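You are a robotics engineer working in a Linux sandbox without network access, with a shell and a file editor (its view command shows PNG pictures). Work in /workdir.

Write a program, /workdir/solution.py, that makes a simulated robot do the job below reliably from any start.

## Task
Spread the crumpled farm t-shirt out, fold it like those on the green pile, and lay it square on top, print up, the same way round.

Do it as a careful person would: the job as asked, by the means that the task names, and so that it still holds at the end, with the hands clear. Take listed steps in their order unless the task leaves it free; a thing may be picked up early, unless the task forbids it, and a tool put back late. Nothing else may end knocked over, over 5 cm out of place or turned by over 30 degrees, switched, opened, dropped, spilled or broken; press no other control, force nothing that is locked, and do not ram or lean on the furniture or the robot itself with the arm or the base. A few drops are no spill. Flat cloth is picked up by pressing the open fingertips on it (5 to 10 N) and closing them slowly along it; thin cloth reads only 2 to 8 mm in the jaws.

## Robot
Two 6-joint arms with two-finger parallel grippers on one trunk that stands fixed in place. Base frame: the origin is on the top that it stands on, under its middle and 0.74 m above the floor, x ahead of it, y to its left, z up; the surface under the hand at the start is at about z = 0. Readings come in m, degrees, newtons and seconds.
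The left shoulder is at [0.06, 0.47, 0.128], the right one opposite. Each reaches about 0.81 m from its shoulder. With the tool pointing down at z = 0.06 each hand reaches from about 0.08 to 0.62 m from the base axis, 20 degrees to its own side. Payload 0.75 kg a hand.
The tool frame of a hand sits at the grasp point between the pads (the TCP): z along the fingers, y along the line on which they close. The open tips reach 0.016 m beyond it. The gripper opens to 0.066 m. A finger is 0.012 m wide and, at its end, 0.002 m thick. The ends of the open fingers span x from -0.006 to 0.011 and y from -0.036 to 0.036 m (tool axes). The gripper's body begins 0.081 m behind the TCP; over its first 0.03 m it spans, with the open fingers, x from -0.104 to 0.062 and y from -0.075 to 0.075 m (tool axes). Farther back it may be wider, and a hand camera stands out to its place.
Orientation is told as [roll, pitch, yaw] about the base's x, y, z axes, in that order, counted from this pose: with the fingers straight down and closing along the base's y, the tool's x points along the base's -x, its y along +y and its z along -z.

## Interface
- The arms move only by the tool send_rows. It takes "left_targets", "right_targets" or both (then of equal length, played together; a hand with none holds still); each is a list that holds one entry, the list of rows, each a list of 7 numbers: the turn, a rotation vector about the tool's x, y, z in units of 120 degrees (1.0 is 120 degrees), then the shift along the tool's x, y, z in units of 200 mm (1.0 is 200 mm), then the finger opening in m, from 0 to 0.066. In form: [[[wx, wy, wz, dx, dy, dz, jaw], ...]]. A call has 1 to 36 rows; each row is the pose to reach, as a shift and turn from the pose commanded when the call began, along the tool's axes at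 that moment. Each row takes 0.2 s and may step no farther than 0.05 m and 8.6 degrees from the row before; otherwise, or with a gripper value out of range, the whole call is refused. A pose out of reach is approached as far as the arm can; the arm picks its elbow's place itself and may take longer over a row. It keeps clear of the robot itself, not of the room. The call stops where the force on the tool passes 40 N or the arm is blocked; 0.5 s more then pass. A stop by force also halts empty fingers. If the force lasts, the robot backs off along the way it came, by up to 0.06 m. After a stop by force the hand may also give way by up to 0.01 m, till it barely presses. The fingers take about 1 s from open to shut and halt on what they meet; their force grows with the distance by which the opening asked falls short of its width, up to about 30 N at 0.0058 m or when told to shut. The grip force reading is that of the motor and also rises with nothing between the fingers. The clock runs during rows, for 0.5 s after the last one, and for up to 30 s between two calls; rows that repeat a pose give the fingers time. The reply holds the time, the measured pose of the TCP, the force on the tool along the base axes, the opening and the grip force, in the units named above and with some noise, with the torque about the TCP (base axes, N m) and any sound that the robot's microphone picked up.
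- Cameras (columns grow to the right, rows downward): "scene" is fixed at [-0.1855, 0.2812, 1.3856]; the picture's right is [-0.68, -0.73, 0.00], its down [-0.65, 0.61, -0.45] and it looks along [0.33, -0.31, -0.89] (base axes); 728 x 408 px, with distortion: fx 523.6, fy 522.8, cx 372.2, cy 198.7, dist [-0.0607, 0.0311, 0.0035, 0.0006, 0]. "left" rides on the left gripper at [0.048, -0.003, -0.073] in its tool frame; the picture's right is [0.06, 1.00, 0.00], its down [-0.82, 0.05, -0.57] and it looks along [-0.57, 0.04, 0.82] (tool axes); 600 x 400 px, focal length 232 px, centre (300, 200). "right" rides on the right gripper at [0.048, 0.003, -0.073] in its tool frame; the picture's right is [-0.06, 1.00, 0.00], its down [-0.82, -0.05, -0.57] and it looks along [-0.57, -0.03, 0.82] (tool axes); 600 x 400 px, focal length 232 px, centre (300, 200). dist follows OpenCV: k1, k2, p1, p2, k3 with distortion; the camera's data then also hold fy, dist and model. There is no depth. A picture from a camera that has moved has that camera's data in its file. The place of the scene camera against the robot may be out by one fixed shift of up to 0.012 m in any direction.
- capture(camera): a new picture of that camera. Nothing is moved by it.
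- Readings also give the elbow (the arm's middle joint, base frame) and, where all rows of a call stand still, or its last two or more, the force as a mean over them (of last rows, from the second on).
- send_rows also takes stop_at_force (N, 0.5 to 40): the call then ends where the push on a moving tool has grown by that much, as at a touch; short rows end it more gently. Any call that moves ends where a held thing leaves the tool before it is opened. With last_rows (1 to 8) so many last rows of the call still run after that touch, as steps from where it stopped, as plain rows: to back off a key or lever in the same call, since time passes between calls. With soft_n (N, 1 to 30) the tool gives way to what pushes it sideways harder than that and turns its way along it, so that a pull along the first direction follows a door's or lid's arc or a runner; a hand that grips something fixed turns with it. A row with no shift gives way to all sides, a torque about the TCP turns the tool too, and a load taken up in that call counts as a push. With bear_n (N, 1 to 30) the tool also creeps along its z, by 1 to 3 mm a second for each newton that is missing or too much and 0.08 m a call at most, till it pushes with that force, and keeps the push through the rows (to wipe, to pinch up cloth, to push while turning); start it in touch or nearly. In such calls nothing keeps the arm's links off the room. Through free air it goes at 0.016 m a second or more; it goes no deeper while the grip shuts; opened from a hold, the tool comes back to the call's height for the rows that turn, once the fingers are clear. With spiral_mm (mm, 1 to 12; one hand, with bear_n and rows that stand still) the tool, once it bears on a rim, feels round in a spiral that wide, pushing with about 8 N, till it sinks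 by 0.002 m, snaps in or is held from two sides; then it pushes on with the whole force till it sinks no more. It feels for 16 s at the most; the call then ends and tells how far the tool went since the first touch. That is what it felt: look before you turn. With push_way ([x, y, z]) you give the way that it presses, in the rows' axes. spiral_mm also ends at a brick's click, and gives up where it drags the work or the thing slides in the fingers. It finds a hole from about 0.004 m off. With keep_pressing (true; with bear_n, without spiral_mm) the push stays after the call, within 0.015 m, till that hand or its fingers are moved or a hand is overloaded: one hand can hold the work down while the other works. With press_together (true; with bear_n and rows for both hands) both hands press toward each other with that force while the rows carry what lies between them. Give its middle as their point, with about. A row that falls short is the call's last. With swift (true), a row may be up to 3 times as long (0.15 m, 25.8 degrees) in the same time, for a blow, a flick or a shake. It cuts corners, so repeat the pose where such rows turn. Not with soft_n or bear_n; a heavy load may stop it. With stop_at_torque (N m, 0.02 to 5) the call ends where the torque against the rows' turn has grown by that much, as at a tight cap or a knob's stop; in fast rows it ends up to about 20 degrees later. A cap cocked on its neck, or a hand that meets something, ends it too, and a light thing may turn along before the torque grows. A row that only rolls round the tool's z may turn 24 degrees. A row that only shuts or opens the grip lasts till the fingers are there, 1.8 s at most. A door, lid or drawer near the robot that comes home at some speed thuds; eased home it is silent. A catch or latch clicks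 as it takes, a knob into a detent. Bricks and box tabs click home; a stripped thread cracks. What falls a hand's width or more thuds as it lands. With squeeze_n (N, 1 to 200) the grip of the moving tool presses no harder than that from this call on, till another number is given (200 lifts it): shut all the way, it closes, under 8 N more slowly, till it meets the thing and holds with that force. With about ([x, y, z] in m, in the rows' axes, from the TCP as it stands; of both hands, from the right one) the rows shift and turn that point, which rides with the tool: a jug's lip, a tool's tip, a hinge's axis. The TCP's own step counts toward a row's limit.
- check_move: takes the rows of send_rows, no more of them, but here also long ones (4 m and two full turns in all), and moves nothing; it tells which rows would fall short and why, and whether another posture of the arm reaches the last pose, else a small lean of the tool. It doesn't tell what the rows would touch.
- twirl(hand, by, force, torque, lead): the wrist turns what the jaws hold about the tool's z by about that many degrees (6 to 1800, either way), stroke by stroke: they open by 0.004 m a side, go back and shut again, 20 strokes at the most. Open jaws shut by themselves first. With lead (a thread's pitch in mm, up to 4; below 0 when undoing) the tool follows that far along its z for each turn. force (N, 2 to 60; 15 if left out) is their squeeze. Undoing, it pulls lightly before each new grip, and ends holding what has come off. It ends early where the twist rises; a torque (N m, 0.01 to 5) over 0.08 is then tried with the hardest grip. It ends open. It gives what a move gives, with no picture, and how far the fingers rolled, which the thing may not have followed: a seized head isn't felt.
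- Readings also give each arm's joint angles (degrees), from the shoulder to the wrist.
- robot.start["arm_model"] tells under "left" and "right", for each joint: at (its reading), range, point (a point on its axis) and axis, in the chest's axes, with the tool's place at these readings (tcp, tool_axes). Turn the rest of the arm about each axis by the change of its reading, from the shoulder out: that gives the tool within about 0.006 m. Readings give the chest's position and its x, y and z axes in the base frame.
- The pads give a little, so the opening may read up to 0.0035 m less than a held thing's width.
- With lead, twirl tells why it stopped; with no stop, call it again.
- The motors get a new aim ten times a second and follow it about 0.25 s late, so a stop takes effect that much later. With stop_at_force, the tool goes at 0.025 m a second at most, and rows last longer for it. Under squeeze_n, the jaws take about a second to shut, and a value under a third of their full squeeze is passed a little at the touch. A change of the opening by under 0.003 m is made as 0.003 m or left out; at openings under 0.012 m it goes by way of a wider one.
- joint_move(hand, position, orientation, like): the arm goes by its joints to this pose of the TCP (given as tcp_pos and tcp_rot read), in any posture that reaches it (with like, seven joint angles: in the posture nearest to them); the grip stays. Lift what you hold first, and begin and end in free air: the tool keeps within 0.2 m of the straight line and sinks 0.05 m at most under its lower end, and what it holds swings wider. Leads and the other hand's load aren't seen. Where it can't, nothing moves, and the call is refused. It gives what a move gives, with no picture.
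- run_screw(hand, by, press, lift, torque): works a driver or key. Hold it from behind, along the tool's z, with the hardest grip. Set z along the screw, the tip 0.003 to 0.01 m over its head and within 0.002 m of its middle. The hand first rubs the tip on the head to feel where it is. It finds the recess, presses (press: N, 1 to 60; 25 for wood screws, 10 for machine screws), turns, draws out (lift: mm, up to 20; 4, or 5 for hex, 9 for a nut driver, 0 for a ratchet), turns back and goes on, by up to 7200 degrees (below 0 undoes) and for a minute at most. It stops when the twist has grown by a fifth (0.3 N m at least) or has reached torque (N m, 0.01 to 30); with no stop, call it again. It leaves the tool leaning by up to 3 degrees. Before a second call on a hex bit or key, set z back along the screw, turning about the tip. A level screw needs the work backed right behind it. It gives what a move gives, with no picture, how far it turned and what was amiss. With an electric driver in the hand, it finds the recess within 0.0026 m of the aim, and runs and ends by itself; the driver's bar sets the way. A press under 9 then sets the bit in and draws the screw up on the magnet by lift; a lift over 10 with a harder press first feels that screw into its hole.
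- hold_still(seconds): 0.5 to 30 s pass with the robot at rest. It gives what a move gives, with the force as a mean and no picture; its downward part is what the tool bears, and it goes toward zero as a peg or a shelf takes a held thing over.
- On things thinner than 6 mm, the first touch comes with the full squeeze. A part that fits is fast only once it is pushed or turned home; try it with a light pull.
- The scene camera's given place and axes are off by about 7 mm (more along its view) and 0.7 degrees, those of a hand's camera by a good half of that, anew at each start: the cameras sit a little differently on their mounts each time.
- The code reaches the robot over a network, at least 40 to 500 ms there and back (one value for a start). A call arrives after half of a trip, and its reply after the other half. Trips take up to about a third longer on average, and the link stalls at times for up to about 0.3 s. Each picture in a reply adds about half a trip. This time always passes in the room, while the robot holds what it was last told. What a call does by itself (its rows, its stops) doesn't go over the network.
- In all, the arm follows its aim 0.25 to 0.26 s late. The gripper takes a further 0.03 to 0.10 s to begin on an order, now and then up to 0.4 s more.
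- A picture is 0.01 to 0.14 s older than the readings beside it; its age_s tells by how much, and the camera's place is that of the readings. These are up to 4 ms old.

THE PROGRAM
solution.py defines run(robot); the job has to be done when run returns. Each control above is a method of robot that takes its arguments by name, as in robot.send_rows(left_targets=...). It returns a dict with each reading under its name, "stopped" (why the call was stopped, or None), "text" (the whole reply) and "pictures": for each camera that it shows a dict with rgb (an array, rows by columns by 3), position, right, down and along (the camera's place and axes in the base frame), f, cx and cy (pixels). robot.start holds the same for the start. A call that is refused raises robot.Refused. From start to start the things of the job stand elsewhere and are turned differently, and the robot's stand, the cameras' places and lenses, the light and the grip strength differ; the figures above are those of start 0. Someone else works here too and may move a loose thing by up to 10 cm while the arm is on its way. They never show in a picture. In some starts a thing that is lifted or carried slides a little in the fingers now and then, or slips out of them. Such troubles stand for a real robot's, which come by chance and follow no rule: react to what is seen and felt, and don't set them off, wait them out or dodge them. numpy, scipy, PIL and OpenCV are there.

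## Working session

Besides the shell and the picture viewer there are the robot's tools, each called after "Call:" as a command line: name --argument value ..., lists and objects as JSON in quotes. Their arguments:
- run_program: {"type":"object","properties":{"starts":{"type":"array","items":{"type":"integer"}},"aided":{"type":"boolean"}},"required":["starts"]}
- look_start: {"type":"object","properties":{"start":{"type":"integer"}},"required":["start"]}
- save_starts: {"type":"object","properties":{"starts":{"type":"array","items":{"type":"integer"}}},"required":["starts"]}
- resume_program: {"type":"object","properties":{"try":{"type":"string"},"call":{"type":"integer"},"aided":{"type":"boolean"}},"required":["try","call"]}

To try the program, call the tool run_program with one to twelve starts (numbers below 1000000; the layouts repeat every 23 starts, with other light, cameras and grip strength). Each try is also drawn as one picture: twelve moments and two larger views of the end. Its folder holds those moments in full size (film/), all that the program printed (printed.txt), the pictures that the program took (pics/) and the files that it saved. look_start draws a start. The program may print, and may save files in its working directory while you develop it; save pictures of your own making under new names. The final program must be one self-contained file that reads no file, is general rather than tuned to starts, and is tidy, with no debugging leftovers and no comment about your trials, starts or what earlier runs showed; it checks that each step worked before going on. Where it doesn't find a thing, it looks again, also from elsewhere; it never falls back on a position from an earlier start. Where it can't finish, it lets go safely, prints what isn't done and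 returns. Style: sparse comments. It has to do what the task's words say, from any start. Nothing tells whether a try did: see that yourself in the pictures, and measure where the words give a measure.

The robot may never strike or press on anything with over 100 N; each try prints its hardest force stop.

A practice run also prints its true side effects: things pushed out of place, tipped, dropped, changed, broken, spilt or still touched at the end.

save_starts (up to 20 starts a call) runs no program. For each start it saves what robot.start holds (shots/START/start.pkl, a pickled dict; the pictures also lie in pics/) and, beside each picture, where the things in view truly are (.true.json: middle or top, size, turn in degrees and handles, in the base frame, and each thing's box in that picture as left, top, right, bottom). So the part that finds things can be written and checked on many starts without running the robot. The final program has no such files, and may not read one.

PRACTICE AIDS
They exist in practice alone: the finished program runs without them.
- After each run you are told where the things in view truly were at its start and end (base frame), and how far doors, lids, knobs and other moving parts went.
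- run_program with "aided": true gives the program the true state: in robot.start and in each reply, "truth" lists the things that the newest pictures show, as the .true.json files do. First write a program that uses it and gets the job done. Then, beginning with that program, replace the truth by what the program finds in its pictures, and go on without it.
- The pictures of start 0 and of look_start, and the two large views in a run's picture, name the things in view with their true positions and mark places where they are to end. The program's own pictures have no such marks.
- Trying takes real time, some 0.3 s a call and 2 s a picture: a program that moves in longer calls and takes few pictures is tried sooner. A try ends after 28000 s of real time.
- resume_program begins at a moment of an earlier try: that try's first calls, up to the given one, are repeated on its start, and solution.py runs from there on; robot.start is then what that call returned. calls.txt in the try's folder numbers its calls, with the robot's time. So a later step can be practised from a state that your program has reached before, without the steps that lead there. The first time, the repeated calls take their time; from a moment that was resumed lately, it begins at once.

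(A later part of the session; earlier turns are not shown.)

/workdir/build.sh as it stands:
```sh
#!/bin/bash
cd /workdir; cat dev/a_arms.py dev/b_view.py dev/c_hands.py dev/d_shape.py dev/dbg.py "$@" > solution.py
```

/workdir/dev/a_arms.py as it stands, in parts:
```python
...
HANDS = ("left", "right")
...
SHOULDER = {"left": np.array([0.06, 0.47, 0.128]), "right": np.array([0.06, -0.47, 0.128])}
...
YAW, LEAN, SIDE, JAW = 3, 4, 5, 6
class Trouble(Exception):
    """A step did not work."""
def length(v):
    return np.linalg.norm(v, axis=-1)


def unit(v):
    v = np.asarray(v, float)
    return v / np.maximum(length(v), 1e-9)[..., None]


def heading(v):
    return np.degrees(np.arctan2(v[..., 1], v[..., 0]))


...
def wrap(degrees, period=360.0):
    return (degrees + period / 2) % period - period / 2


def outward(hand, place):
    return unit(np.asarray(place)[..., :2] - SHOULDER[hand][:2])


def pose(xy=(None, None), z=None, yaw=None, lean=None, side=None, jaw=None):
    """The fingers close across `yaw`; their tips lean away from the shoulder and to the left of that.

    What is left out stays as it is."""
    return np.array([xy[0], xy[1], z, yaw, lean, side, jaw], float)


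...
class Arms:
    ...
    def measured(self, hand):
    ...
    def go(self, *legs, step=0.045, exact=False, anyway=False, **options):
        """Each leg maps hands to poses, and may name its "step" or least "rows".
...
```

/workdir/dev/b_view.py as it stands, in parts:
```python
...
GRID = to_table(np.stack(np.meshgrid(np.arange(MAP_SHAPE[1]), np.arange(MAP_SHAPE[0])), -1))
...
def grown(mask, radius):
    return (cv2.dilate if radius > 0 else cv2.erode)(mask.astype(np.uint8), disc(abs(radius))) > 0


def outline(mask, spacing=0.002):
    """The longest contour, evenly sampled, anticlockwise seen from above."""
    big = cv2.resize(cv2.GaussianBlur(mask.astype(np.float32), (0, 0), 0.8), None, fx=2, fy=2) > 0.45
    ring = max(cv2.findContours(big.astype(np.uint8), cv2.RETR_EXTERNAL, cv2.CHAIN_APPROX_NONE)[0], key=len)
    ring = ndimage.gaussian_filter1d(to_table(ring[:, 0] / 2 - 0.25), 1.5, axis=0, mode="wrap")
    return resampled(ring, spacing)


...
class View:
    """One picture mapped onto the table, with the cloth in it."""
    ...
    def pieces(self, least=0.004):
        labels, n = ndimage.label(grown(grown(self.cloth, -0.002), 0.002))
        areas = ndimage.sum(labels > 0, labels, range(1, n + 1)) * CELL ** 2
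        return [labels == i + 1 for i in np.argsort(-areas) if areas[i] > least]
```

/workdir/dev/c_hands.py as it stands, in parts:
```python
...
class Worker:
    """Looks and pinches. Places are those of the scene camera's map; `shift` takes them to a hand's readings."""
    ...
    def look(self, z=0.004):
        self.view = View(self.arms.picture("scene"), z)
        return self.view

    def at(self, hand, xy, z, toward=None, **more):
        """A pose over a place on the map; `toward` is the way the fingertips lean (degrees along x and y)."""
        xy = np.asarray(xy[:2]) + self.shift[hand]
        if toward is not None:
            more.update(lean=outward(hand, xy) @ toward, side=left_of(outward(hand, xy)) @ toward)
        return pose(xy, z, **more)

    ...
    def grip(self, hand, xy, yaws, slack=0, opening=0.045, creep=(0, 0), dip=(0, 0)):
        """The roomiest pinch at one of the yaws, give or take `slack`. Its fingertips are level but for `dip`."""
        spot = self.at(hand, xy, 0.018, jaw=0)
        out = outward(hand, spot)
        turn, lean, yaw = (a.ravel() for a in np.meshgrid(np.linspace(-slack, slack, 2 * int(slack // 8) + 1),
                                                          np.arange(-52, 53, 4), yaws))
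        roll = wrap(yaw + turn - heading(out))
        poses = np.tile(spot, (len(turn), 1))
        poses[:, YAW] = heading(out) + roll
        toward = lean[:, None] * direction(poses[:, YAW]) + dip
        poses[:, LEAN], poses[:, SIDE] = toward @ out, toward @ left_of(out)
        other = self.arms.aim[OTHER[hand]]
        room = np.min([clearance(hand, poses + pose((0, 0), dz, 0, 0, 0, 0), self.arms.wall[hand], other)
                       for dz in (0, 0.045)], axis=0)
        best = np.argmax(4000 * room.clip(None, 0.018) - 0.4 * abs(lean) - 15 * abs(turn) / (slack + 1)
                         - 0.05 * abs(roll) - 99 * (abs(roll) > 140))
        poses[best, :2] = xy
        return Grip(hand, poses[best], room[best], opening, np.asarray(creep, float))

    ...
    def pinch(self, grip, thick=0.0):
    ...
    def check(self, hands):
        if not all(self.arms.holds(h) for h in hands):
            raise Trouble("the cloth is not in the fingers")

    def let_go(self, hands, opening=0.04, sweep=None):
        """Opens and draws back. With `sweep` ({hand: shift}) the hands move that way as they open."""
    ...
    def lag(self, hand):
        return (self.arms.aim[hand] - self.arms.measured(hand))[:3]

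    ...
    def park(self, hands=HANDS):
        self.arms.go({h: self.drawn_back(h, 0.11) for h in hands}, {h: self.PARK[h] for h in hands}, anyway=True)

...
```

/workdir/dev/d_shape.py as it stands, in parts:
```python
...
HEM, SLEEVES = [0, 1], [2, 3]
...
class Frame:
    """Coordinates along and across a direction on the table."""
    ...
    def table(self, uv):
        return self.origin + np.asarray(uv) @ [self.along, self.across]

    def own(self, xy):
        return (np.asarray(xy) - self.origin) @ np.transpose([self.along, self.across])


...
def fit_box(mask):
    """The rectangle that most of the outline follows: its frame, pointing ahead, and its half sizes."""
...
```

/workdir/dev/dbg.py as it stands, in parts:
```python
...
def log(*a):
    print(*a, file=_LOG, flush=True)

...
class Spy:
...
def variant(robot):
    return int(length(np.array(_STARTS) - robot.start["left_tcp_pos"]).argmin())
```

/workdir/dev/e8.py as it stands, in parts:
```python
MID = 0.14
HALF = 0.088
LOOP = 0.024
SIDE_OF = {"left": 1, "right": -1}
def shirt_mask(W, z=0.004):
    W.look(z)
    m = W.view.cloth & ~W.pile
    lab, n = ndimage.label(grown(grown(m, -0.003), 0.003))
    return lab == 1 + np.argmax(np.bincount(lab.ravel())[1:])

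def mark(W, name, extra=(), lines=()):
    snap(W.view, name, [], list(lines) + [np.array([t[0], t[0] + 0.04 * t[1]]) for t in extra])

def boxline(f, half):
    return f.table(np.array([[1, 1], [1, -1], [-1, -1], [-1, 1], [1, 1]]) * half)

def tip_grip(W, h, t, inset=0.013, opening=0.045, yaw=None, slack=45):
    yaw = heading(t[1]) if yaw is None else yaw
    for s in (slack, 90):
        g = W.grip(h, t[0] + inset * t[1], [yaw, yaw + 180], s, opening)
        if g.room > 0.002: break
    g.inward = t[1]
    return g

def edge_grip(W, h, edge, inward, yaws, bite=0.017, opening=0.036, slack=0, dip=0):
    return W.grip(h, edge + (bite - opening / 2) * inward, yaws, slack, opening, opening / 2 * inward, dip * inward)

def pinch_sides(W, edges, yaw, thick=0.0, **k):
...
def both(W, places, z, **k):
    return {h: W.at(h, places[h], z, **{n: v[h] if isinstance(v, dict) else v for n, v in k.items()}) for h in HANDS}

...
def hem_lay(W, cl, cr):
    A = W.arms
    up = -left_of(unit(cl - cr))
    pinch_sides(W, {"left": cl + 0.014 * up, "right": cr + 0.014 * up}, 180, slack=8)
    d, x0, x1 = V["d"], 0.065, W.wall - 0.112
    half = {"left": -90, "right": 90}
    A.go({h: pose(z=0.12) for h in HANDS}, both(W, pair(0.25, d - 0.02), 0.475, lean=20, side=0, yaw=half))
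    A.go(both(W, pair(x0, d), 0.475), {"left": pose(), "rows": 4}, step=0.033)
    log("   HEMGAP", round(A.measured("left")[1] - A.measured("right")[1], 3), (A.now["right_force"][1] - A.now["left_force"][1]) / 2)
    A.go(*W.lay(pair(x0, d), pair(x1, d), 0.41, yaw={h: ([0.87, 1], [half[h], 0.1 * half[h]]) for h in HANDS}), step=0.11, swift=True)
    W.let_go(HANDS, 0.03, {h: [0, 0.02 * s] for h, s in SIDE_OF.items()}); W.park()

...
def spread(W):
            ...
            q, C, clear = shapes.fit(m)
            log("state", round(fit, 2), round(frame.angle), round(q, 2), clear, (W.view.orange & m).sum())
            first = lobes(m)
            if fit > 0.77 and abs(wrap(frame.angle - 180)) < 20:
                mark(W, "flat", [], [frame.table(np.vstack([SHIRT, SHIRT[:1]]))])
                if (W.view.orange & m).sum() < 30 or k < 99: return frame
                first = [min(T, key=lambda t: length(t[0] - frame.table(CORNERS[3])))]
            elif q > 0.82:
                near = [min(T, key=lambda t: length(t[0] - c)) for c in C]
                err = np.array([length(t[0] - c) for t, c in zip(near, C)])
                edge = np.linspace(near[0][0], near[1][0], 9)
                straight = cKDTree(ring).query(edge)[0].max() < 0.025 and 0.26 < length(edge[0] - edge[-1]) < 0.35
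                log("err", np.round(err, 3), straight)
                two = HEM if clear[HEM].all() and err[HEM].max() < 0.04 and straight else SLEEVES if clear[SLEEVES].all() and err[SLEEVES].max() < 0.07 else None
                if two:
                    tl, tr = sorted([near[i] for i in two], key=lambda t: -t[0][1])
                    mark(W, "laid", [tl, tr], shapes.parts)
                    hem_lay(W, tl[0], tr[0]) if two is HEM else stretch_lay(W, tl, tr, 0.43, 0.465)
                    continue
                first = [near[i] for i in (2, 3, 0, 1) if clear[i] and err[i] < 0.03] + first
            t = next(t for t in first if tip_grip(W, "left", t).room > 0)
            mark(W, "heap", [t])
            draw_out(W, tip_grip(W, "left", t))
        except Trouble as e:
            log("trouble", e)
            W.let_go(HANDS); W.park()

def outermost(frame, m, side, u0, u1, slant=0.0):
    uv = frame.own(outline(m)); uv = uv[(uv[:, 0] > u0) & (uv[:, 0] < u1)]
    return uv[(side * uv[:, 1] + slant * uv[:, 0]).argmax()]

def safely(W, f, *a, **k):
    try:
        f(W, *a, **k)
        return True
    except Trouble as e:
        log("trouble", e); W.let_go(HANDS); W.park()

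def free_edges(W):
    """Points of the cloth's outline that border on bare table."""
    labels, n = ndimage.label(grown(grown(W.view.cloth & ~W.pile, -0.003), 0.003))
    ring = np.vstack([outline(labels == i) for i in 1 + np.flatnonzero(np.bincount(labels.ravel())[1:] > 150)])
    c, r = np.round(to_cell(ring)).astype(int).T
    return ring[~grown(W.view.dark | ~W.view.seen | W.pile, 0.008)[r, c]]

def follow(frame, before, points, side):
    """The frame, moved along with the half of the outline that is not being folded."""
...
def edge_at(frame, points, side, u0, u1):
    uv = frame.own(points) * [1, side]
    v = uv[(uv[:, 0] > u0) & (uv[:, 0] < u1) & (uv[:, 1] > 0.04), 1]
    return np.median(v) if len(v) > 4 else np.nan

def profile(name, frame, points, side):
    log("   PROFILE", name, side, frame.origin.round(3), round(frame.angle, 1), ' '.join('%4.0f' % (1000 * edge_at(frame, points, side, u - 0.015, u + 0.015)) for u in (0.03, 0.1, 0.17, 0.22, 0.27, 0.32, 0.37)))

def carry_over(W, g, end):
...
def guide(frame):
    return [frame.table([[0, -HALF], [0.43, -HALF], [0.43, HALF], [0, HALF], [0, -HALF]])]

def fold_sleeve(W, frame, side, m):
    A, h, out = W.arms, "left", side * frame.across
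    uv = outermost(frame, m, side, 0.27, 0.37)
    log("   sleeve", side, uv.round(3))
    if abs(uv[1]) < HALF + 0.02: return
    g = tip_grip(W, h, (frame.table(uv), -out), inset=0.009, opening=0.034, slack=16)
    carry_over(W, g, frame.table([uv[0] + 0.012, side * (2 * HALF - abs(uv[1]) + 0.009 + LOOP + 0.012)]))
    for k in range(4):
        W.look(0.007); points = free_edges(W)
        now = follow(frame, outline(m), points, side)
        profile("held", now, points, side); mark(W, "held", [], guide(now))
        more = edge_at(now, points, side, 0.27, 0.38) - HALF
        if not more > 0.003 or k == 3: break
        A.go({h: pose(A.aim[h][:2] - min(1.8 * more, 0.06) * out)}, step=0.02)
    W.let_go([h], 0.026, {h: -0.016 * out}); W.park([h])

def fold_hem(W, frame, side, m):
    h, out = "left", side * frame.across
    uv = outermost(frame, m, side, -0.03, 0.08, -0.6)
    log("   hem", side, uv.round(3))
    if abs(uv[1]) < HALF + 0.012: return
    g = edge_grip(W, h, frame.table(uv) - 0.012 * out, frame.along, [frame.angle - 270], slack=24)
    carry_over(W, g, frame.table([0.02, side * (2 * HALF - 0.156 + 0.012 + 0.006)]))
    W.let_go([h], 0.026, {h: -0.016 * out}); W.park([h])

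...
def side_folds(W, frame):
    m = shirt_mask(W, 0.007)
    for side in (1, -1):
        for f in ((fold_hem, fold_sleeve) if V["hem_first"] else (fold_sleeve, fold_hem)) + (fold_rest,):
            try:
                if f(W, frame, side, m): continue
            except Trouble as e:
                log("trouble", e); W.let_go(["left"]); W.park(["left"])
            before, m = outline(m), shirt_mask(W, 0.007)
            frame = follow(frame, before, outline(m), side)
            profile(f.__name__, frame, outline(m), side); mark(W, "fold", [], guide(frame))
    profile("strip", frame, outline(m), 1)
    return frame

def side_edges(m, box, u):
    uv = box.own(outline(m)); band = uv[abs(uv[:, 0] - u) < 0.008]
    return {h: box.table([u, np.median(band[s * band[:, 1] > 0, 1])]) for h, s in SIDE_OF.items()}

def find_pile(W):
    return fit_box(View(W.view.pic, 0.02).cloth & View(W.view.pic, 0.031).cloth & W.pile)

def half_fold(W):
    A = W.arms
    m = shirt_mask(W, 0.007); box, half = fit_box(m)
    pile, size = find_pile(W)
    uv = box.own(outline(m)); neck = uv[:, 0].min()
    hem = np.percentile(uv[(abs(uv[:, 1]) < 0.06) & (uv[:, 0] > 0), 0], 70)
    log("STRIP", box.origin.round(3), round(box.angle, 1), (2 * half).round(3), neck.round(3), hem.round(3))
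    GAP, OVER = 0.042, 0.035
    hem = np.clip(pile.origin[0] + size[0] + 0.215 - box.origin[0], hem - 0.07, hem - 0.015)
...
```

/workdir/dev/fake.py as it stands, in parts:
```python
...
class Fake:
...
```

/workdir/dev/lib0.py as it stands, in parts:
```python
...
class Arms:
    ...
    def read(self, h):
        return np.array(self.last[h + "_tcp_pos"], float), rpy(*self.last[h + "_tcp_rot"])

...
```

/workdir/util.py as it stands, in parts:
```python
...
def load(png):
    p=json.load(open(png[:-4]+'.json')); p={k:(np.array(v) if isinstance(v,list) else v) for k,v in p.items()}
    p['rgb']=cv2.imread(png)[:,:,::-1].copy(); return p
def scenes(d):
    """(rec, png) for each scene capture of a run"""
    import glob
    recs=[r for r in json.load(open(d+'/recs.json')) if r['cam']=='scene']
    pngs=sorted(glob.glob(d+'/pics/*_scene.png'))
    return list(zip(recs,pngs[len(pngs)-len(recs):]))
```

View /workdir/v/a.jpg

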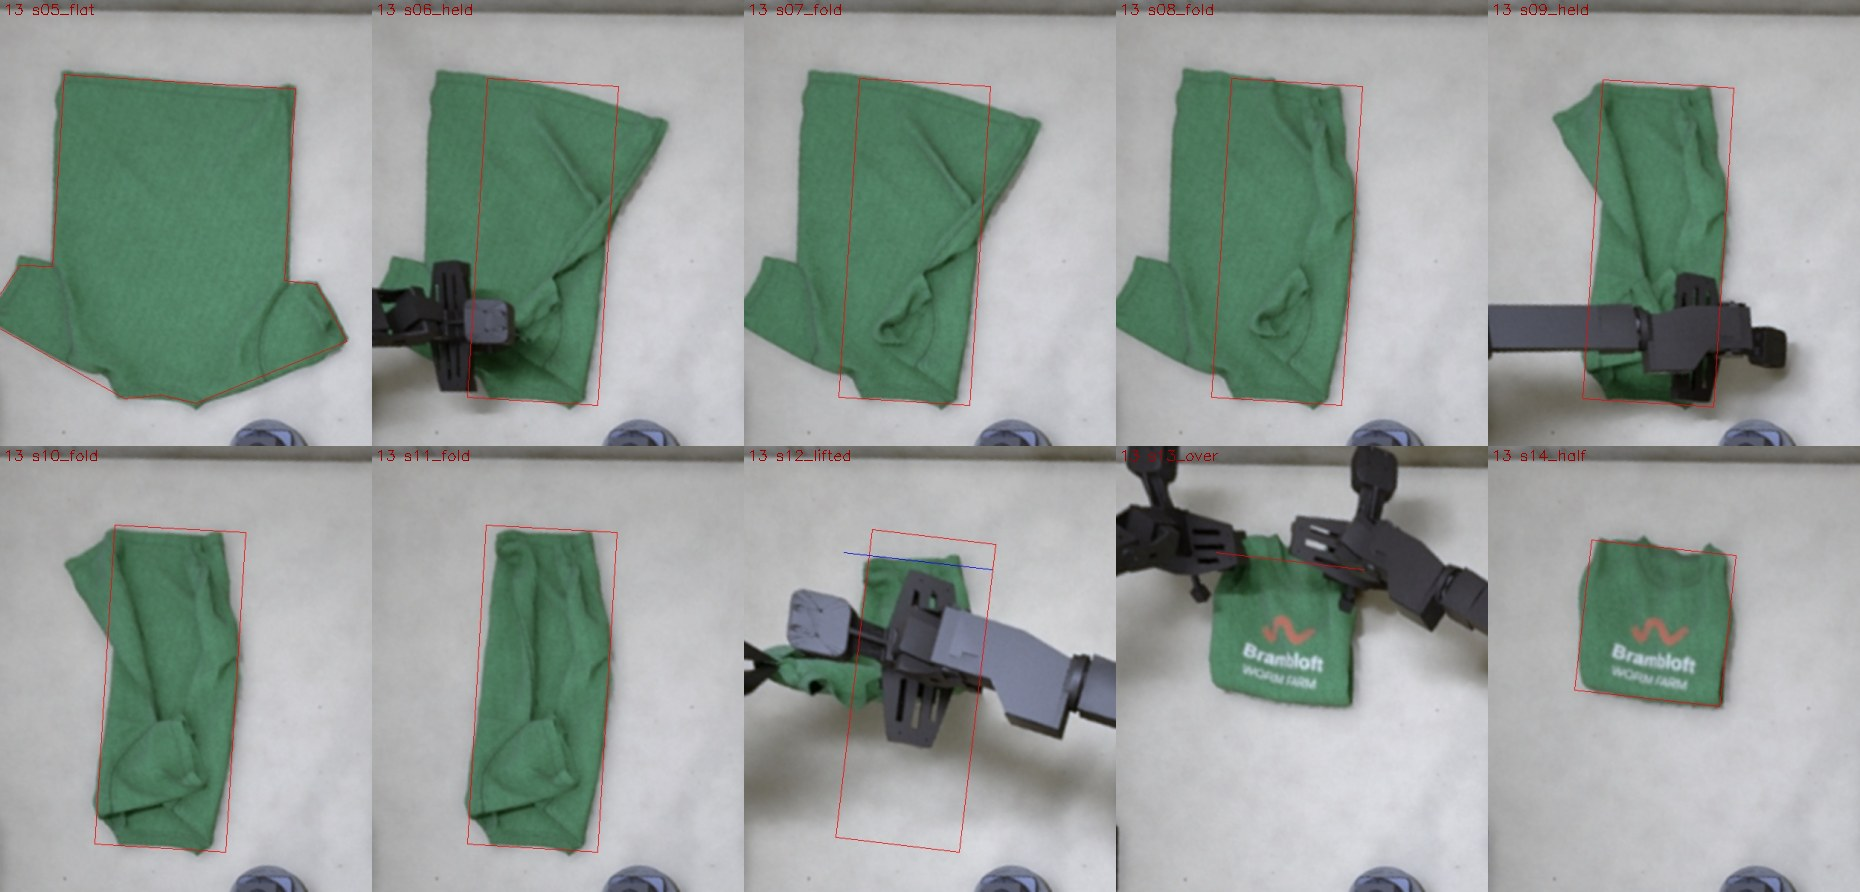

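```bash
cd /workdir && for r in $(ls runs | cut -c1-3 | uniq); do n=$(ls -d runs/${r}_* | wc -l); d=$(ls -d runs/${r}_* | head -1); echo $r $n $d $(grep -o 't=[0-9.]* wall=[0-9]*' $d/log.txt 2>/dev/null | tail -1); done; nproc; python3 -c "
import pickle
s=pickle.load(open('shots/0/start.pkl','rb'))
for j in s['arm_model']['left']['joints'] if 'joints' in s['arm_model']['left'] else s['arm_model']['left'].items(): print(j)
"; cat /tmp/blk.py | head -30
```

```text
003 1 runs/003_start1
004 1 runs/004_start0
005 3 runs/005_start1
006 12 runs/006_start0 t=77.3 wall=414
007 12 runs/007_start0 t=219.6 wall=1289
008 12 runs/008_start0 t=190.0 wall=916
009 12 runs/009_start0 t=152.3 wall=726
010 1 runs/010_start0
011 1 runs/011_start3
012 12 runs/012_start0 t=304.5 wall=1626
013 12 runs/013_start0 t=278.2 wall=1889
2
('at', [15.49, -20.58, 0.0, 91.82, -0.06, 109.7, 15.47])
('range', [[-175.0, 175.0], [-104.0, 70.0], [0.0, 0.0], [2.0, 178.0], [-175.0, 175.0], [-105.0, 126.0], [-175.0, 175.0]])
('point', [[0.06, 0.47, -0.048], [0.06, 0.47, 0.0], [0.06, 0.47, 0.0], [0.0121, 0.4833, 0.3018], [0.1946, 0.4327, 0.3662], [0.2858, 0.4074, 0.3983], [0.2842, 0.408, 0.2936]])
('axis', [[0.0, 0.0, -1.0], [0.267, 0.9637, 0.0], [0.0, 0.0, 0.0], [0.267, 0.9637, 0.0], [-0.9125, 0.2528, -0.3217], [0.2667, 0.9638, 0.0011], [0.0155, -0.0054, 0.9999]])
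('slides', [False, False, False, False, False, False, False])
('tcp', [0.2828, 0.4085, 0.1986])
('tool_axes', [[-0.9999, -0.0008, 0.0147], [-0.0008, 1.0, 0.0054], [-0.0147, 0.0054, -0.9999]])
import sys,re; sys.path.insert(0,'/workdir/dev'); sys.path.insert(0,'/workdir')
from fake import *
def par(h,p,r):
    a=S.Arms.__new__(S.Arms); a.now={h+'_tcp_pos':p,h+'_tcp_rot':r,h+'_grip_width':0}; return a.measured(h)
for s in (0,1,3,5,6,9,13,15,17):
    L=open(f'/workdir/runs/013_start{s}/log.txt').read().split('\n'); i=[k for k,l in enumerate(L) if 'SEEN there' in l][0]
    for l in L[i-2:i+7]:
        m=re.search(r'\| r p=(\[.*?\]) r=(\[.*?\])',l)
        if m:
            P=par('right',eval(m[1]),eval(m[2])); c,room=S.arm_shape('right',P)
            if P[0]<0.2: print(s,'STOP' if 'stop=None' not in l else '    ',P[:6].round(3),'elbow',c[-1].round(3),'clear',S.clearance('right',P,0.6).round(3))
```

```bash
cd /workdir && python3 - <<'EOF'
s=open('dev/e8.py').read()
s=s.replace("HALF = 0.088","HALF = 0.082")
s=s.replace('d, x0, x1 = V["d"], 0.065, W.wall - 0.112','d, x0, x1 = 0.315, 0.065, W.wall - 0.112')
# hem acceptance
s=s.replace('''                near = [min(T, key=lambda t: length(t[0] - c)) for c in C]
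''','''                near = [min(T, key=lambda t: length(t[0] - c)) for c in C]
                for i in HEM:
                    if length(near[i][0] - C[i]) > 0.025:
                        near[i] = ring[length(ring - C[i]).argmin()], unit(GRID[m].mean(0) - C[i]), 90
''')
s=s.replace("err[HEM].max() < 0.04 and straight","err[HEM].max() < 0.05 and straight").replace("0.26 < length(edge[0] - edge[-1]) < 0.35","0.25 < length(edge[0] - edge[-1]) < 0.35")
s=s.replace('cl + 0.014 * up, "right": cr + 0.014 * up','cl + 0.016 * up, "right": cr + 0.016 * up')
s=s.replace('''            log("trouble", e)
            W.let_go(HANDS); W.park()
''','''            recover(W, e)
''')
s=s.replace('''def safely(W, f, *a, **k):
    try:
        f(W, *a, **k)
        return True
    except Trouble as e:
        log("trouble", e); W.let_go(HANDS); W.park()
''','''def recover(W, e):
    log("trouble", e)
    A = W.arms
    moves = (lambda: A.go({h: pose(jaw=0.04) for h in HANDS}, exact=True),
             lambda: A.go({h: pose(A.aim[h][:2] + 0.03 * outward(h, A.aim[h]) * (length(A.aim[h][:2] - SHOULDER[h][:2]) < 0.25), max(A.aim[h][2], 0.09) + 0.02) for h in HANDS}, anyway=True),
             lambda: W.park(["left"]), lambda: W.park(["right"]), W.park)
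    for move in moves:
        try: move()
        except Trouble as e: log("   still", e)

def safely(W, f, *a, **k):
    try:
        f(W, *a, **k)
        return True
    except Trouble as e:
        recover(W, e)
''')
a=s.index("def fold_sleeve"); b=s.index("def fold_hem")
s=s[:a]+'''def fold_sleeve(W, frame, side, m):
    A, h, out = W.arms, "left", side * frame.across
    uv = outermost(frame, m, side, 0.27, 0.37)
    log("   sleeve", side, uv.round(3))
    if abs(uv[1]) < HALF + 0.02: return
    g = tip_grip(W, h, (frame.table(uv), -out), inset=0.009, opening=0.034, slack=16)
    tucked = np.clip(0.24 - abs(uv[1]), 0, 0.05)
    u = 0.37 if V["kind"] == "AT" else uv[0] + 0.012
    carry_over(W, g, frame.table([u, side * (2 * HALF - abs(uv[1]) + 0.045 + 0.55 * tucked + 0.005 * side)]))
    for k in range(2):
        W.look(0.007); points = free_edges(W)
        now = follow(frame, outline(m), points, side)
        profile("held", now, points, side); mark(W, "held", [], guide(now))
        more = edge_at(now, points, side, 0.27, 0.39) - HALF
        if not more > 0.006 or k: break
        p, by = A.aim[h].copy(), -min(1.8 * more, 0.05) * out
        A.go({h: pose(p[:2] + 0.3 * by, 0.06)}, {h: pose(p[:2] + by, 0.055)}, {h: pose(p[:2] + by, p[2])}, step=0.02)
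    W.let_go([h], 0.026, {h: -0.016 * out}); W.park([h])

'''+s[b:]
s=s.replace("side * (2 * HALF - 0.156 + 0.012 + 0.006)","side * (2 * HALF - 0.156 + 0.018 + (0.022 if V[\"kind\"] == \"BS\" else 0.004))")
s=s.replace('for f in ((fold_hem, fold_sleeve) if V["hem_first"] else (fold_sleeve, fold_hem)) + (fold_rest,):','for f in (fold_sleeve, fold_hem, fold_rest):')
s=s.replace('''                log("trouble", e); W.let_go(["left"]); W.park(["left"])
''','''                recover(W, e)
''')
s=s.replace('''    return {h: box.table([u, np.median(band[s * band[:, 1] > 0, 1])]) for h, s in SIDE_OF.items()}
''','''    if not (band[:, 1] > 0).any() or not (band[:, 1] < 0).any(): raise Trouble("the edges are not in view")
    return {h: box.table([u, np.median(band[s * band[:, 1] > 0, 1])]) for h, s in SIDE_OF.items()}
''')
a=s.index("def half_fold")
s=s[:a]+'''def end_at(m, box, sign, v=0.0, width=0.05):
    uv = box.own(outline(m)); u = uv[(abs(uv[:, 1] - v) < width) & (sign * uv[:, 0] > 0), 0]
    if len(u) < 3: raise Trouble("the end is not in view")
    return sign * np.percentile(sign * u, 70)

def settle_shift(W, h, xy):
    W.shift[h] = W.arms.measured(h)[:2] - xy

def take_sides(W, m, box, sign, gap, thick, bite=0.018, opening=0.036):
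    A = W.arms
    u = end_at(m, box, sign) - sign * gap
    edges = side_edges(m, box, u)
    if sign < 0:
        A.go({"left": W.at("left", edges["left"] + [0.08, 0.14], 0.15, yaw=-100, lean=0), "right": W.at("right", edges["right"] + [0.05, -0.02], 0.13, yaw=100, lean=10)})
    inward = unit(edges["left"] - edges["right"])
    got = {}
    for h in ("right", "left"):
        got[h] = W.pinch(edge_grip(W, h, edges[h], -SIDE_OF[h] * inward, [heading(inward) + 90 * -sign], bite, opening, 8, 4), thick)
        settle_shift(W, h, got[h])
        if h == "right":
            p = A.aim[h]; A.go({h: pose(p[:2] - 0.005 * inward, p[2] + 0.004, lean=max(p[LEAN], 28))})
    return {h: box.own(got[h]) for h in HANDS}

def take_end(W, m, box, sign, thick, bite=0.033, opening=0.052):
    A = W.arms
    edges = side_edges(m, box, end_at(m, box, sign) - sign * 0.035)
    mid = box.own((edges["left"] + edges["right"]) / 2)[1]
    got = {}
    for h in ("right", "left"):
        s = SIDE_OF[h]
        edge = box.table([end_at(m, box, sign, mid + 0.04 * s, 0.015), mid + 0.052 * s])
        got[h] = W.pinch(edge_grip(W, h, edge, -sign * box.along, [box.angle + (78 if sign < 0 else 90) * s], bite, opening, 0), thick)
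        settle_shift(W, h, got[h])
        if h == "right":
            p = A.aim[h]; A.go({h: pose(z=p[2] + 0.004, lean=max(p[LEAN], 22))})
    return {h: box.own(got[h]) for h in HANDS}

def turn_over(W, box, got, to, kind, fast, reach, late=False):
    """Carries the pinched end over to `to` along the box; `reach` is the cloth between the grips and the fold."""
    A = W.arms
    u0, v = np.mean([got[h] for h in HANDS], 0)
    d = got["left"][1] - got["right"][1] + (0.026 if kind == "side" else 0.014)
    sign = np.sign(to - u0)
    yaw0 = {h: A.aim[h][YAW] for h in HANDS}
    yaw1 = {h: yaw0[h] + sign * 180 * s if kind == "side" else box.angle + (90 if sign > 0 else 78) * s for h, s in SIDE_OF.items()}
    if kind == "side": yaw1 = {h: yaw1[h] + wrap(box.angle - yaw1[h], 180) for h in HANDS}
    def leg(t, z, rolled, inward=32 if kind == "side" else 20, **k):
        leg = {h: W.at(h, box.table([u0 + t * (to - u0), v + s * d / 2]), z, yaw=yaw0[h] + rolled * (yaw1[h] - yaw0[h]),
                       toward=-s * inward * box.across + (18 * max(t if sign > 0 else 1 - t, 0) if kind == "side" else 0) * box.along) for h, s in SIDE_OF.items()}
        for h in HANDS: leg[h][2] += 0.03 * length(leg[h][:2] - SHOULDER[h][:2]) * (0.4 if t > 0.95 else 1)
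        return {**leg, **k}
    A.go(leg(0.01, 0.028, 0), step=0.03)
    W.check(HANDS)
    top = reach + 0.005
    way = [(0.15, 0.6 * top), (0.42, top), (0.68, 0.86 * top), (0.86, 0.52 * top), (0.95, 0.055)]
    rolled = [0.1, 0.25, 0.4, 0.48, 0.55] if fast or late else [0.2, 0.45, 0.7, 0.88, 1.0]
    t0 = A.now["clock"]
    A.go(*[leg(t, z, r) for (t, z), r in zip(way, rolled)], **(dict(step=0.125, swift=True) if fast else dict(step=0.045)))
    log("   FLIGHT", round(A.now["clock"] - t0, 1), "gap", round(d, 3), [W.lag(h).round(3) for h in HANDS])
    if fast or late:
        W.look(0.02); mark(W, "landed")
        A.go(leg(0.97, 0.048, 1))
    last = leg(1, 0.036, 1)
    for h in HANDS: last[h][:3] += W.lag(h).clip(-0.012, 0.012) * [1, 1, 0.5]
    A.go(last, step=0.02)
    W.check(HANDS)
    W.look(0.02); mark(W, "over")
    W.let_go(HANDS, 0.03, {h: 0.022 * s * box.across if kind == "side" else 0.02 * sign * box.along for h, s in SIDE_OF.items()}); W.park()

def seen_box(W, name, z):
    m = shirt_mask(W, z); box, half = fit_box(m)
    log(name, box.origin.round(3), round(box.angle, 1), (2 * half).round(3), end_at(m, box, -1).round(3), end_at(m, box, 1).round(3))
    mark(W, name.lower(), [], [boxline(box, half)])
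    return m, box

def half_fold(W):
    kind = V["kind"]
    m, box = seen_box(W, "STRIP", 0.007)
    neck, hem = end_at(m, box, -1), end_at(m, box, 1)
    if kind[0] == "A":
        got = take_end(W, m, box, -1, 0.006) if kind == "AEF" else take_sides(W, m, box, -1, 0.055, 0.008, 0.027, 0.046) if kind == "AT" else take_sides(W, m, box, -1, 0.042, 0.006)
        gap = np.mean([got[h][0] for h in HANDS]) - neck
        turn_over(W, box, got, hem + 0.03 - gap, "end" if kind == "AEF" else "side", kind in ("AEF", "AFL"), 0.229 - gap, kind == "ALS")
    else:
        got = take_end(W, m, box, 1, 0.008) if kind == "BE" else take_sides(W, m, box, 1, 0.02, 0.008)
        gap = hem - np.mean([got[h][0] for h in HANDS])
        turn_over(W, box, got, neck + 0.008 + gap, "end" if kind == "BE" else "side", False, 0.21 - gap)
        m, box = seen_box(W, "BACK", 0.012)
        neck, fold = end_at(m, box, -1), end_at(m, box, 1)
        got = take_end(W, m, box, -1, 0.014, 0.036, 0.056) if kind == "BE" else take_sides(W, m, box, -1, 0.042, 0.014, 0.026, 0.044)
        gap = np.mean([got[h][0] for h in HANDS]) - neck
        turn_over(W, box, got, fold + (fold - neck) - gap + 0.01, "end" if kind == "BE" else "side", V["fast"], fold - neck - gap)
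    seen_box(W, "PACKET", 0.012)

def logo(W, z, near, reach=0.075):
    found = View(W.view.pic, z).orange & (length(GRID - near) < reach)
    return GRID[found].mean(0) if found.sum() > 40 else None

def transfer(W):
    A = W.arms
    m = shirt_mask(W, 0.012); box, half = fit_box(m)
    pile, size = find_pile(W)
    log("PILE", pile.origin.round(3), round(pile.angle, 1), (2 * size).round(3))
    spot = logo(W, 0.022, box.origin)
    spot = None if spot is None else box.own(spot)
    u = 0.022 - half[0]
    edges = side_edges(m, box, u + 0.004)
    edges = {h: e - 0.004 * box.along for h, e in edges.items()}
    v = box.own((edges["left"] + edges["right"]) / 2)[1]
    d = pinch_sides(W, edges, 0, 0.016, bite=0.025, opening=0.042, slack=8, dip=14) + 0.012
    fix = np.zeros(2)
    def held(f, z, sag=0.0, **k):
        leg = both(W, {h: f.table([u, v + s * d / 2]) + fix for h, s in SIDE_OF.items()}, z, yaw=f.angle, side=0, **k)
        leg["left"][2] += 0.022 * sag; leg["right"][2] += 0.007 * sag
        return leg
    def seen(name, f, z):
        W.look(z); mark(W, name, [], [boxline(pile, size), boxline(f, half)])
        now = None if spot is None else logo(W, z, f.table(spot), 0.065)
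        off = np.zeros(2) if now is None else now - f.table(spot)
        log("   SEEN", name, off.round(3), [W.lag(h).round(3) for h in HANDS])
        return off
    ahead = max(box.own(pile.origin)[0] * -1, size[0] + half[0] + 0.03)
    start = Frame(pile.table([min(ahead, W.wall - 0.03 - half[0] - pile.origin[0]), 0]), pile.angle)
    z = 0.04
    mid = Frame([start.origin[0], (box.origin[1] + start.origin[1]) / 2], pile.angle)
    A.go(held(box, z, lean=28), held(mid, z + 0.003, lean=30), held(start, z + 0.006, lean={"left": 42, "right": 15}), step=0.025)
    W.check(HANDS)
    fix[1] -= 0.7 * seen("slid", start, 0.022)[1]
    def on(short): return Frame(pile.table([short, 0]), pile.angle)
    def over(past): return on(size[0] - past - u)
    high = V["high"]
    A.go(held(over(-0.02), high, 1), held(over(0.06 + 0.6 * (high - 0.042)), high, 1, lean={"left": 42, "right": 0}), held(on(0.03), 0.085, 0.7, lean={"left": 42, "right": -14}), step=V["pull"])
    fix -= seen("short", on(0.03), 0.062).clip(-0.025, 0.025)
    last = held(on(0), 0.066, lean={"left": 42, "right": -20})
    last["left"][2] += W.lag("left")[2].clip(0, 0.015); last["right"][2] += 0.008
    last["right"][1] = max(last["right"][1], -0.322)
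    A.go(last, step=0.015)
    seen("there", on(0), 0.062)
    p = A.aim["right"].copy(); q = A.aim["left"].copy()
    A.go({"left": pose(q[:2] + 0.01 * pile.across, jaw=0.03), "right": pose(jaw=0.03), "rows": 4}, {"left": pose(q[:2] + 0.02 * pile.across, q[2] + 0.003), "right": pose(z=p[2] + 0.012), "rows": 3}, exact=True)
    A.go({"left": pose(q[:2] + 0.04 * pile.across, q[2] + 0.04), "right": pose(p[:2] + [0.012, 0.003], p[2] + 0.045)}, {"left": pose(q[:2] + [0.06, 0.08], 0.16), "right": pose(p[:2] + [0.1, 0], 0.15)}, anyway=True); W.park()
    seen("done", on(0), 0.055)

V = {}
def run(robot):
    robot = Spy(robot)
    W = Worker(robot); A = W.arms
    pm = [m for m in W.view.pieces() if GRID[m][:, 1].mean() < -0.1][0]
    W.pile = grown(pm, 0.006)
    k = variant(robot)
    V.update(kind="AFL AEF BE AT BS AFL AEF BE ALS AT BS BE".split()[k], fast=k in (7, 10), high=(0.125, 0.15, 0.18)[k % 3], pull=(0.025, 0.045)[k // 6])
    log("variant", k, V)
    frame = spread(W)
    if frame:
        side_folds(W, frame)
        safely(W, half_fold) and (safely(W, transfer) or safely(W, transfer))
'''
open('dev/e9.py','w').write(s)
c=open('dev/c_hands.py').read()
c=c.replace("99 * (abs(roll) > 140)","99 * (abs(roll) > 140)")
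open('dev/c_hands.py','w').write(c)
EOF
cat > /tmp/t2.py <<'EOF'
import sys,glob; sys.path.insert(0,'/workdir/dev'); sys.path.insert(0,'/workdir')
from fake import *
import util,time
def pics(d):
    return {r['n']:util.load(p) for r,p in util.scenes('/workdir/runs/'+d)}
def moved(p,dx,dy):
    q=dict(p); q['position']=p['position']+[dx,dy,0]; return q
P=pics('013_start13'); print(P.keys())
f=Fake(13); f.cur=P[1]
W=S.Worker(f); W.pile=S.grown([m for m in W.view.pieces() if S.GRID[m][:, 1].mean() < -0.1][0],0.006); print(W.wall)
W.park()
def stage(name,pic,fn):
    f.cur=pic; t=time.time(); c=f.r['clock']; print('==',name); S.log('==',name)
    W.shift={h:np.zeros(2) for h in S.HANDS}
    try: fn()
    except S.Trouble as e: print('TROUBLE',e); S.recover(W,e)
    print('   cpu',round(time.time()-t,1),'robot',round(f.r['clock']-c,1))
import copy
def back():
    return moved(P[118],-0.21,0.02)
for kind,fast in (("AFL",0),("AEF",0),("AT",0),("ALS",0),("BE",0),("BE",1),("BS",0),("BS",1)):
    S.V.update(kind=kind,fast=fast)
    f.pics=[P[97]]*2+([back()]*4 if kind[0]=='B' else [])
    stage('half '+kind,P[97],lambda:S.half_fold(W))
for hi in (0.125,0.18):
    S.V.update(high=hi,pull=0.025); f.pics=[]
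    stage('transfer',P[118],lambda:S.transfer(W))
EOF
./build.sh dev/e9.py && python3 /tmp/t2.py; grep -v sight /tmp/t/log.txt | cut -c1-200
```

```text
dict_keys([1, 2, 11, 29, 47, 61, 62, 68, 71, 79, 85, 88, 96, 97, 112, 115, 118, 119, 132, 134, 136, 138])
0.606
== half AFL
t 23.2 rows 15 tight (0.005, 'left', 9, [0.14, 0.24, 0.03, -186.72, 3.57, -1.8, 0.0])
   cpu 1.3 robot 34.6
== half AEF
t 62.6 rows 7 tight (-0.007, 'left', 5, [0.53, 0.18, 0.05, 83.28, 12.7, -18.01, 0.0])
   cpu 1.3 robot 30.2
== half AT
   cpu 1.2 robot 35.6
== half ALS
t 123.6 rows 15 tight (0.005, 'left', 9, [0.14, 0.24, 0.03, -186.72, 3.6, -1.75, 0.0])
   cpu 0.9 robot 36.2
== half BE
TROUBLE the cloth is out of reach
   cpu 0.1 robot 5.6
== half BE
TROUBLE the cloth is out of reach
   cpu 0.1 robot 5.6
== half BS
TROUBLE the cloth is out of reach
   cpu 0.1 robot 5.6
== half BS
TROUBLE the cloth is out of reach
   cpu 0.1 robot 5.6
== transfer
   cpu 1.2 robot 34.4
== transfer
   cpu 1.2 robot 35.2
== half AFL
STRIP [0.293 0.15 ] -6.7 [0.417 0.167] -0.21 0.212
   grip right [0.117, 0.092, 0.018, 173.281, 3.999, -0.068, 0.0] 0.032
   grip left [0.136, 0.253, 0.018, -186.719, 3.57, -1.804, 0.0] 0.023
   FLIGHT 2.4 gap 0.152 [array([ 0.,  0., -0.]), array([-0.,  0.,  0.])]
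PACKET [0.291 0.148] -6.7 [0.416 0.166] -0.209 0.21
== half AEF
STRIP [0.293 0.15 ] -6.7 [0.417 0.167] -0.21 0.212
   grip right [0.085, 0.123, 0.018, -84.719, 7.927, 1.077, 0.0] 0.019
   grip left [0.097, 0.226, 0.018, 71.281, 0.0, 0.0, 0.0] 0.019
   FLIGHT 2.0 gap 0.118 [array([ 0.,  0., -0.]), array([-0.,  0.,  0.])]
PACKET [0.291 0.148] -6.7 [0.416 0.166] -0.209 0.21
== half AT
STRIP [0.293 0.15 ] -6.7 [0.417 0.167] -0.21 0.212
   grip right [0.13, 0.093, 0.018, 173.281, 4.0, 0.024, 0.0] 0.031
   grip left [0.148, 0.25, 0.018, -186.719, 3.513, -1.912, 0.0] 0.029
   FLIGHT 5.8 gap 0.138 [array([0., 0., 0.]), array([-0., -0., -0.])]
PACKET [0.291 0.148] -6.7 [0.416 0.166] -0.209 0.21
== half ALS
STRIP [0.293 0.15 ] -6.7 [0.417 0.167] -0.21 0.212
   grip right [0.117, 0.092, 0.018, 173.281, 3.999, -0.068, 0.0] 0.032
   grip left [0.136, 0.253, 0.018, -186.719, 3.599, -1.746, 0.0] 0.023
   FLIGHT 4.0 gap 0.152 [array([ 0.,  0., -0.]), array([-0.,  0.,  0.])]
PACKET [0.291 0.148] -6.7 [0.416 0.166] -0.209 0.21
== half BE
STRIP [0.293 0.15 ] -6.7 [0.417 0.167] -0.21 0.212
   grip right [0.496, 0.09, 0.018, -96.719, 37.646, 22.777, 0.0] -0.007
trouble the cloth is out of reach
== half BE
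STRIP [0.293 0.15 ] -6.7 [0.417 0.167] -0.21 0.212
   grip right [0.496, 0.09, 0.018, -96.719, 37.646, 22.777, 0.0] -0.007
trouble the cloth is out of reach
== half BS
STRIP [0.293 0.15 ] -6.7 [0.417 0.167] -0.21 0.212
   grip right [0.478, 0.083, 0.018, 1.281, 33.224, -35.632, 0.0] -0.005
trouble the cloth is out of reach
== half BS
STRIP [0.293 0.15 ] -6.7 [0.417 0.167] -0.21 0.212
   grip right [0.478, 0.083, 0.018, 1.281, 33.224, -35.632, 0.0] -0.005
trouble the cloth is out of reach
== transfer
PILE [ 0.146 -0.223] -0.4 [0.218 0.181]
   grip right [0.294, 0.07, 0.018, -6.351, 13.384, 4.106, 0.0] 0.043
   grip left [0.314, 0.253, 0.018, -6.351, 7.868, -11.58, 0.0] 0.052
   SEEN slid [0. 0.] [array([-0., -0.,  0.]), array([-0.,  0.,  0.])]
   SEEN short [-0.033  0.01 ] [array([0., 0., 0.]), array([ 0., -0.,  0.])]
   SEEN there [-0.003  0.01 ] [array([ 0., -0.,  0.]), array([0., 0., 0.])]
   SEEN done [-0.002  0.01 ] [array([0., 0., 0.]), array([0., 0., 0.])]
== transfer
PILE [ 0.146 -0.223] -0.4 [0.218 0.181]
   grip right [0.294, 0.07, 0.018, -6.351, 13.384, 4.106, 0.0] 0.043
   grip left [0.314, 0.253, 0.018, -6.351, 7.868, -11.58, 0.0] 0.052
   SEEN slid [0. 0.] [array([-0., -0.,  0.]), array([-0.,  0.,  0.])]
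   SEEN short [-0.033  0.01 ] [array([0., 0., 0.]), array([ 0., -0.,  0.])]
   SEEN there [-0.003  0.01 ] [array([ 0., -0.,  0.]), array([0., 0., 0.])]
   SEEN done [-0.002  0.01 ] [array([0., 0., 0.]), array([0., 0., 0.])]
```

```bash
cd /workdir && python3 - <<'EOF'
s=open('dev/e9.py').read()
s=s.replace('(0.022 if V["kind"] == "BS" else 0.004)','0.007')
a=s.index("def turn_over"); b=s.index("def seen_box")
s=s[:a]+'''def take_middle(W, m, box, sign, thick, bite=0.03, opening=0.05):
    edges = side_edges(m, box, end_at(m, box, sign) - sign * 0.035)
    mid = box.own((edges["left"] + edges["right"]) / 2)[1]
    edge = box.table([end_at(m, box, sign, mid, 0.02), mid])
    got = W.pinch(edge_grip(W, "left", edge, -sign * box.along, [box.angle - 90], bite, opening, 0), thick)
    settle_shift(W, "left", got)
    return {"left": box.own(got)}

def turn_over(W, box, got, to, kind, fast, reach, late=False, across=None):
    """Carries the pinched end over to `to` along the box; `reach` is the cloth between the grips and the fold."""
    A = W.arms
    hands = {h: s * (len(got) - 1) for h, s in SIDE_OF.items() if h in got}
    u0, v = np.mean([got[h] for h in hands], 0)
    v1 = v if across is None else across
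    d = got["left"][1] - got["right"][1] + (0.026 if kind == "side" else 0.014) if len(got) > 1 else 0
    sign = np.sign(to - u0)
    yaw0 = {h: A.aim[h][YAW] for h in hands}
    yaw1 = {h: box.angle + (0 if kind == "side" else 90 * s if s else -90) for h, s in hands.items()}
    def leg(t, z, rolled, inward=32 if kind == "side" else 20, **k):
        ahead = 18 * t if kind == "side" else 0 if len(got) > 1 else (-30 if sign < 0 else 0) * sign * t
        leg = {h: W.at(h, box.table([u0 + t * (to - u0), v + t * (v1 - v) + s * d / 2]), z, yaw=yaw0[h] + rolled * (yaw1[h] - yaw0[h]),
                       toward=-s * inward * box.across + ahead * box.along) for h, s in hands.items()}
        for h in hands: leg[h][2] += 0.03 * length(leg[h][:2] - SHOULDER[h][:2]) * (0.4 if t > 0.95 else 1)
        return {**leg, **k}
    A.go(leg(0.01, 0.028, 0), step=0.03)
    W.check(hands)
    top = reach + 0.005
    way = [(0.15, 0.6 * top), (0.42, top), (0.68, 0.86 * top), (0.86, 0.52 * top), (0.95, 0.055)]
    rolled = [0.09, 0.19, 0.29, 0.39, 0.49] if (fast or late) and kind == "side" else [0.2, 0.45, 0.7, 0.88, 1.0]
    t0 = A.now["clock"]
    A.go(*[leg(t, z, r) for (t, z), r in zip(way, rolled)], **(dict(step=0.138, swift=True) if fast else dict(step=0.045)))
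    log("   FLIGHT", round(A.now["clock"] - t0, 1), "gap", round(d, 3), [W.lag(h).round(3) for h in hands])
    if rolled[-1] < 1:
        W.look(0.02); mark(W, "landed")
        A.go(leg(0.97, 0.048, 1))
    last = leg(1, 0.036, 1)
    for h in hands: last[h][:3] += W.lag(h).clip(-0.012, 0.012) * [1, 1, 0.5]
    A.go(last, step=0.02)
    W.check(hands)
    W.look(0.02); mark(W, "over")
    W.let_go(hands, 0.03, {h: 0.022 * s * box.across if kind == "side" else 0.02 * sign * box.along for h, s in hands.items()}); W.park(hands)

'''+s[b:]
a=s.index('        got = take_end(W, m, box, 1, 0.008)'); b=s.index('    seen_box(W, "PACKET"')
s=s[:a]+'''        got = take_middle(W, m, box, 1, 0.01)
        gap = hem - got["left"][0]
        turn_over(W, box, got, neck + 0.012 + gap, "end", False, 0.21 - gap, across=box.own(sum(side_edges(m, box, neck + 0.05).values()) / 2)[1])
        m, box = seen_box(W, "BACK", 0.012)
        neck, fold = end_at(m, box, -1), end_at(m, box, 1)
        got = (take_end if kind == "BE" else take_middle)(W, m, box, -1, 0.014, 0.038, 0.057)
        gap = np.mean([got[h][0] for h in got]) - neck
        turn_over(W, box, got, fold + (fold - neck) - gap + 0.01, "end", V["fast"], fold - neck - gap)
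'''+s[b:]
s=s.replace('"AFL AEF BE AT BS AFL AEF BE ALS AT BS BE"','"AFL AEF BE AT BM AFL AEF BE ALS AT BM AFL"')
open('dev/e9.py','w').write(s)
EOF
sed -i 's/(("AFL",0).*):$/(("AFL",0),("AEF",0),("BE",0),("BE",1),("BM",0),("BM",1)):/' /tmp/t2.py
./build.sh dev/e9.py && python3 /tmp/t2.py; grep -v sight /tmp/t/log.txt | cut -c1-200 | head -50
```

```text
dict_keys([1, 2, 11, 29, 47, 61, 62, 68, 71, 79, 85, 88, 96, 97, 112, 115, 118, 119, 132, 134, 136, 138])
0.606
== half AFL
t 23.2 rows 15 tight (0.005, 'left', 9, [0.14, 0.24, 0.03, -186.72, 3.57, -1.8, 0.0])
   cpu 1.2 robot 34.2
== half AEF
t 61.0 rows 7 tight (-0.007, 'left', 5, [0.53, 0.18, 0.05, 83.28, 12.7, -18.01, 0.0])
   cpu 0.8 robot 29.0
== half BE
   cpu 1.2 robot 52.2
== half BE
   cpu 1.4 robot 50.8
== half BM
t 207.4 rows 7 tight (-0.021, 'left', 6, [0.48, 0.15, 0.09, -96.49, 0.0, 0.0, 0.0])
   cpu 1.0 robot 43.4
== half BM
t 249.4 rows 7 tight (-0.021, 'left', 6, [0.48, 0.15, 0.09, -96.49, 0.0, 0.0, 0.0])
   cpu 1.2 robot 42.0
== transfer
   cpu 1.2 robot 34.4
== transfer
   cpu 1.6 robot 35.2
== half AFL
STRIP [0.293 0.15 ] -6.7 [0.417 0.167] -0.21 0.212
   grip right [0.117, 0.092, 0.018, 173.281, 3.999, -0.068, 0.0] 0.032
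   grip left [0.136, 0.253, 0.018, -186.719, 3.57, -1.804, 0.0] 0.023
   FLIGHT 1.8 gap 0.152 [array([ 0.,  0., -0.]), array([-0.,  0.,  0.])]
PACKET [0.291 0.148] -6.7 [0.416 0.166] -0.209 0.21
== half AEF
STRIP [0.293 0.15 ] -6.7 [0.417 0.167] -0.21 0.212
   grip right [0.085, 0.123, 0.018, -84.719, 7.927, 1.077, 0.0] 0.019
   grip left [0.097, 0.226, 0.018, 71.281, 0.0, 0.0, 0.0] 0.019
   FLIGHT 2.0 gap 0.118 [array([ 0.,  0., -0.]), array([-0.,  0.,  0.])]
PACKET [0.291 0.148] -6.7 [0.416 0.166] -0.209 0.21
== half BE
STRIP [0.293 0.15 ] -6.7 [0.417 0.167] -0.21 0.212
   grip left [0.498, 0.142, 0.018, -96.719, 14.021, -24.237, 0.0] 0.02
   FLIGHT 3.4 gap 0 [array([-0., -0.,  0.])]
BACK [0.174 0.176] -6.5 [0.204 0.196] -0.104 0.104
   grip right [0.074, 0.132, 0.018, -84.491, 11.914, 1.431, 0.0] 0.024
   grip left [0.088, 0.235, 0.018, 71.509, 0.0, 0.0, 0.0] 0.018
   FLIGHT 3.2 gap 0.118 [array([-0., -0.,  0.]), array([ 0., -0.,  0.])]
PACKET [0.174 0.176] -6.5 [0.204 0.196] -0.104 0.104
== half BE
STRIP [0.293 0.15 ] -6.7 [0.417 0.167] -0.21 0.212
   grip left [0.498, 0.142, 0.018, -96.719, 14.021, -24.237, 0.0] 0.02
   FLIGHT 3.4 gap 0 [array([-0., -0.,  0.])]
BACK [0.174 0.176] -6.5 [0.204 0.196] -0.104 0.104
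   grip right [0.074, 0.132, 0.018, -84.491, 11.914, 1.431, 0.0] 0.024
   grip left [0.088, 0.235, 0.018, 71.509, 0.0, 0.0, 0.0] 0.018
   FLIGHT 1.8 gap 0.118 [array([-0., -0.,  0.]), array([ 0., -0.,  0.])]
PACKET [0.174 0.176] -6.5 [0.204 0.196] -0.104 0.104
== half BM
STRIP [0.293 0.15 ] -6.7 [0.417 0.167] -0.21 0.212
   grip left [0.498, 0.142, 0.018, -96.719, 14.021, -24.237, 0.0] 0.02
   FLIGHT 3.4 gap 0 [array([-0., -0.,  0.])]
BACK [0.174 0.176] -6.5 [0.204 0.196] -0.104 0.104
   grip left [0.08, 0.184, 0.018, -96.491, 0.0, 0.0, 0.0] 0.063
   FLIGHT 3.2 gap 0 [array([ 0., -0., -0.])]
PACKET [0.174 0.176] -6.5 [0.204 0.196] -0.104 0.104
== half BM
STRIP [0.293 0.15 ] -6.7 [0.417 0.167] -0.21 0.212
   grip left [0.498, 0.142, 0.018, -96.719, 14.021, -24.237, 0.0] 0.024
   FLIGHT 3.4 gap 0 [array([-0., -0.,  0.])]
BACK [0.174 0.176] -6.5 [0.204 0.196] -0.104 0.104
   grip left [0.08, 0.184, 0.018, -96.491, 0.0, 0.0, 0.0] 0.063
   FLIGHT 1.8 gap 0 [array([ 0., -0., -0.])]
PACKET [0.174 0.176] -6.5 [0.204 0.196] -0.104 0.104
== transfer
PILE [ 0.146 -0.223] -0.4 [0.218 0.181]
   grip right [0.294, 0.07, 0.018, -6.351, 13.384, 4.106, 0.0] 0.043
   grip left [0.314, 0.253, 0.018, -6.351, 7.868, -11.58, 0.0] 0.052
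```

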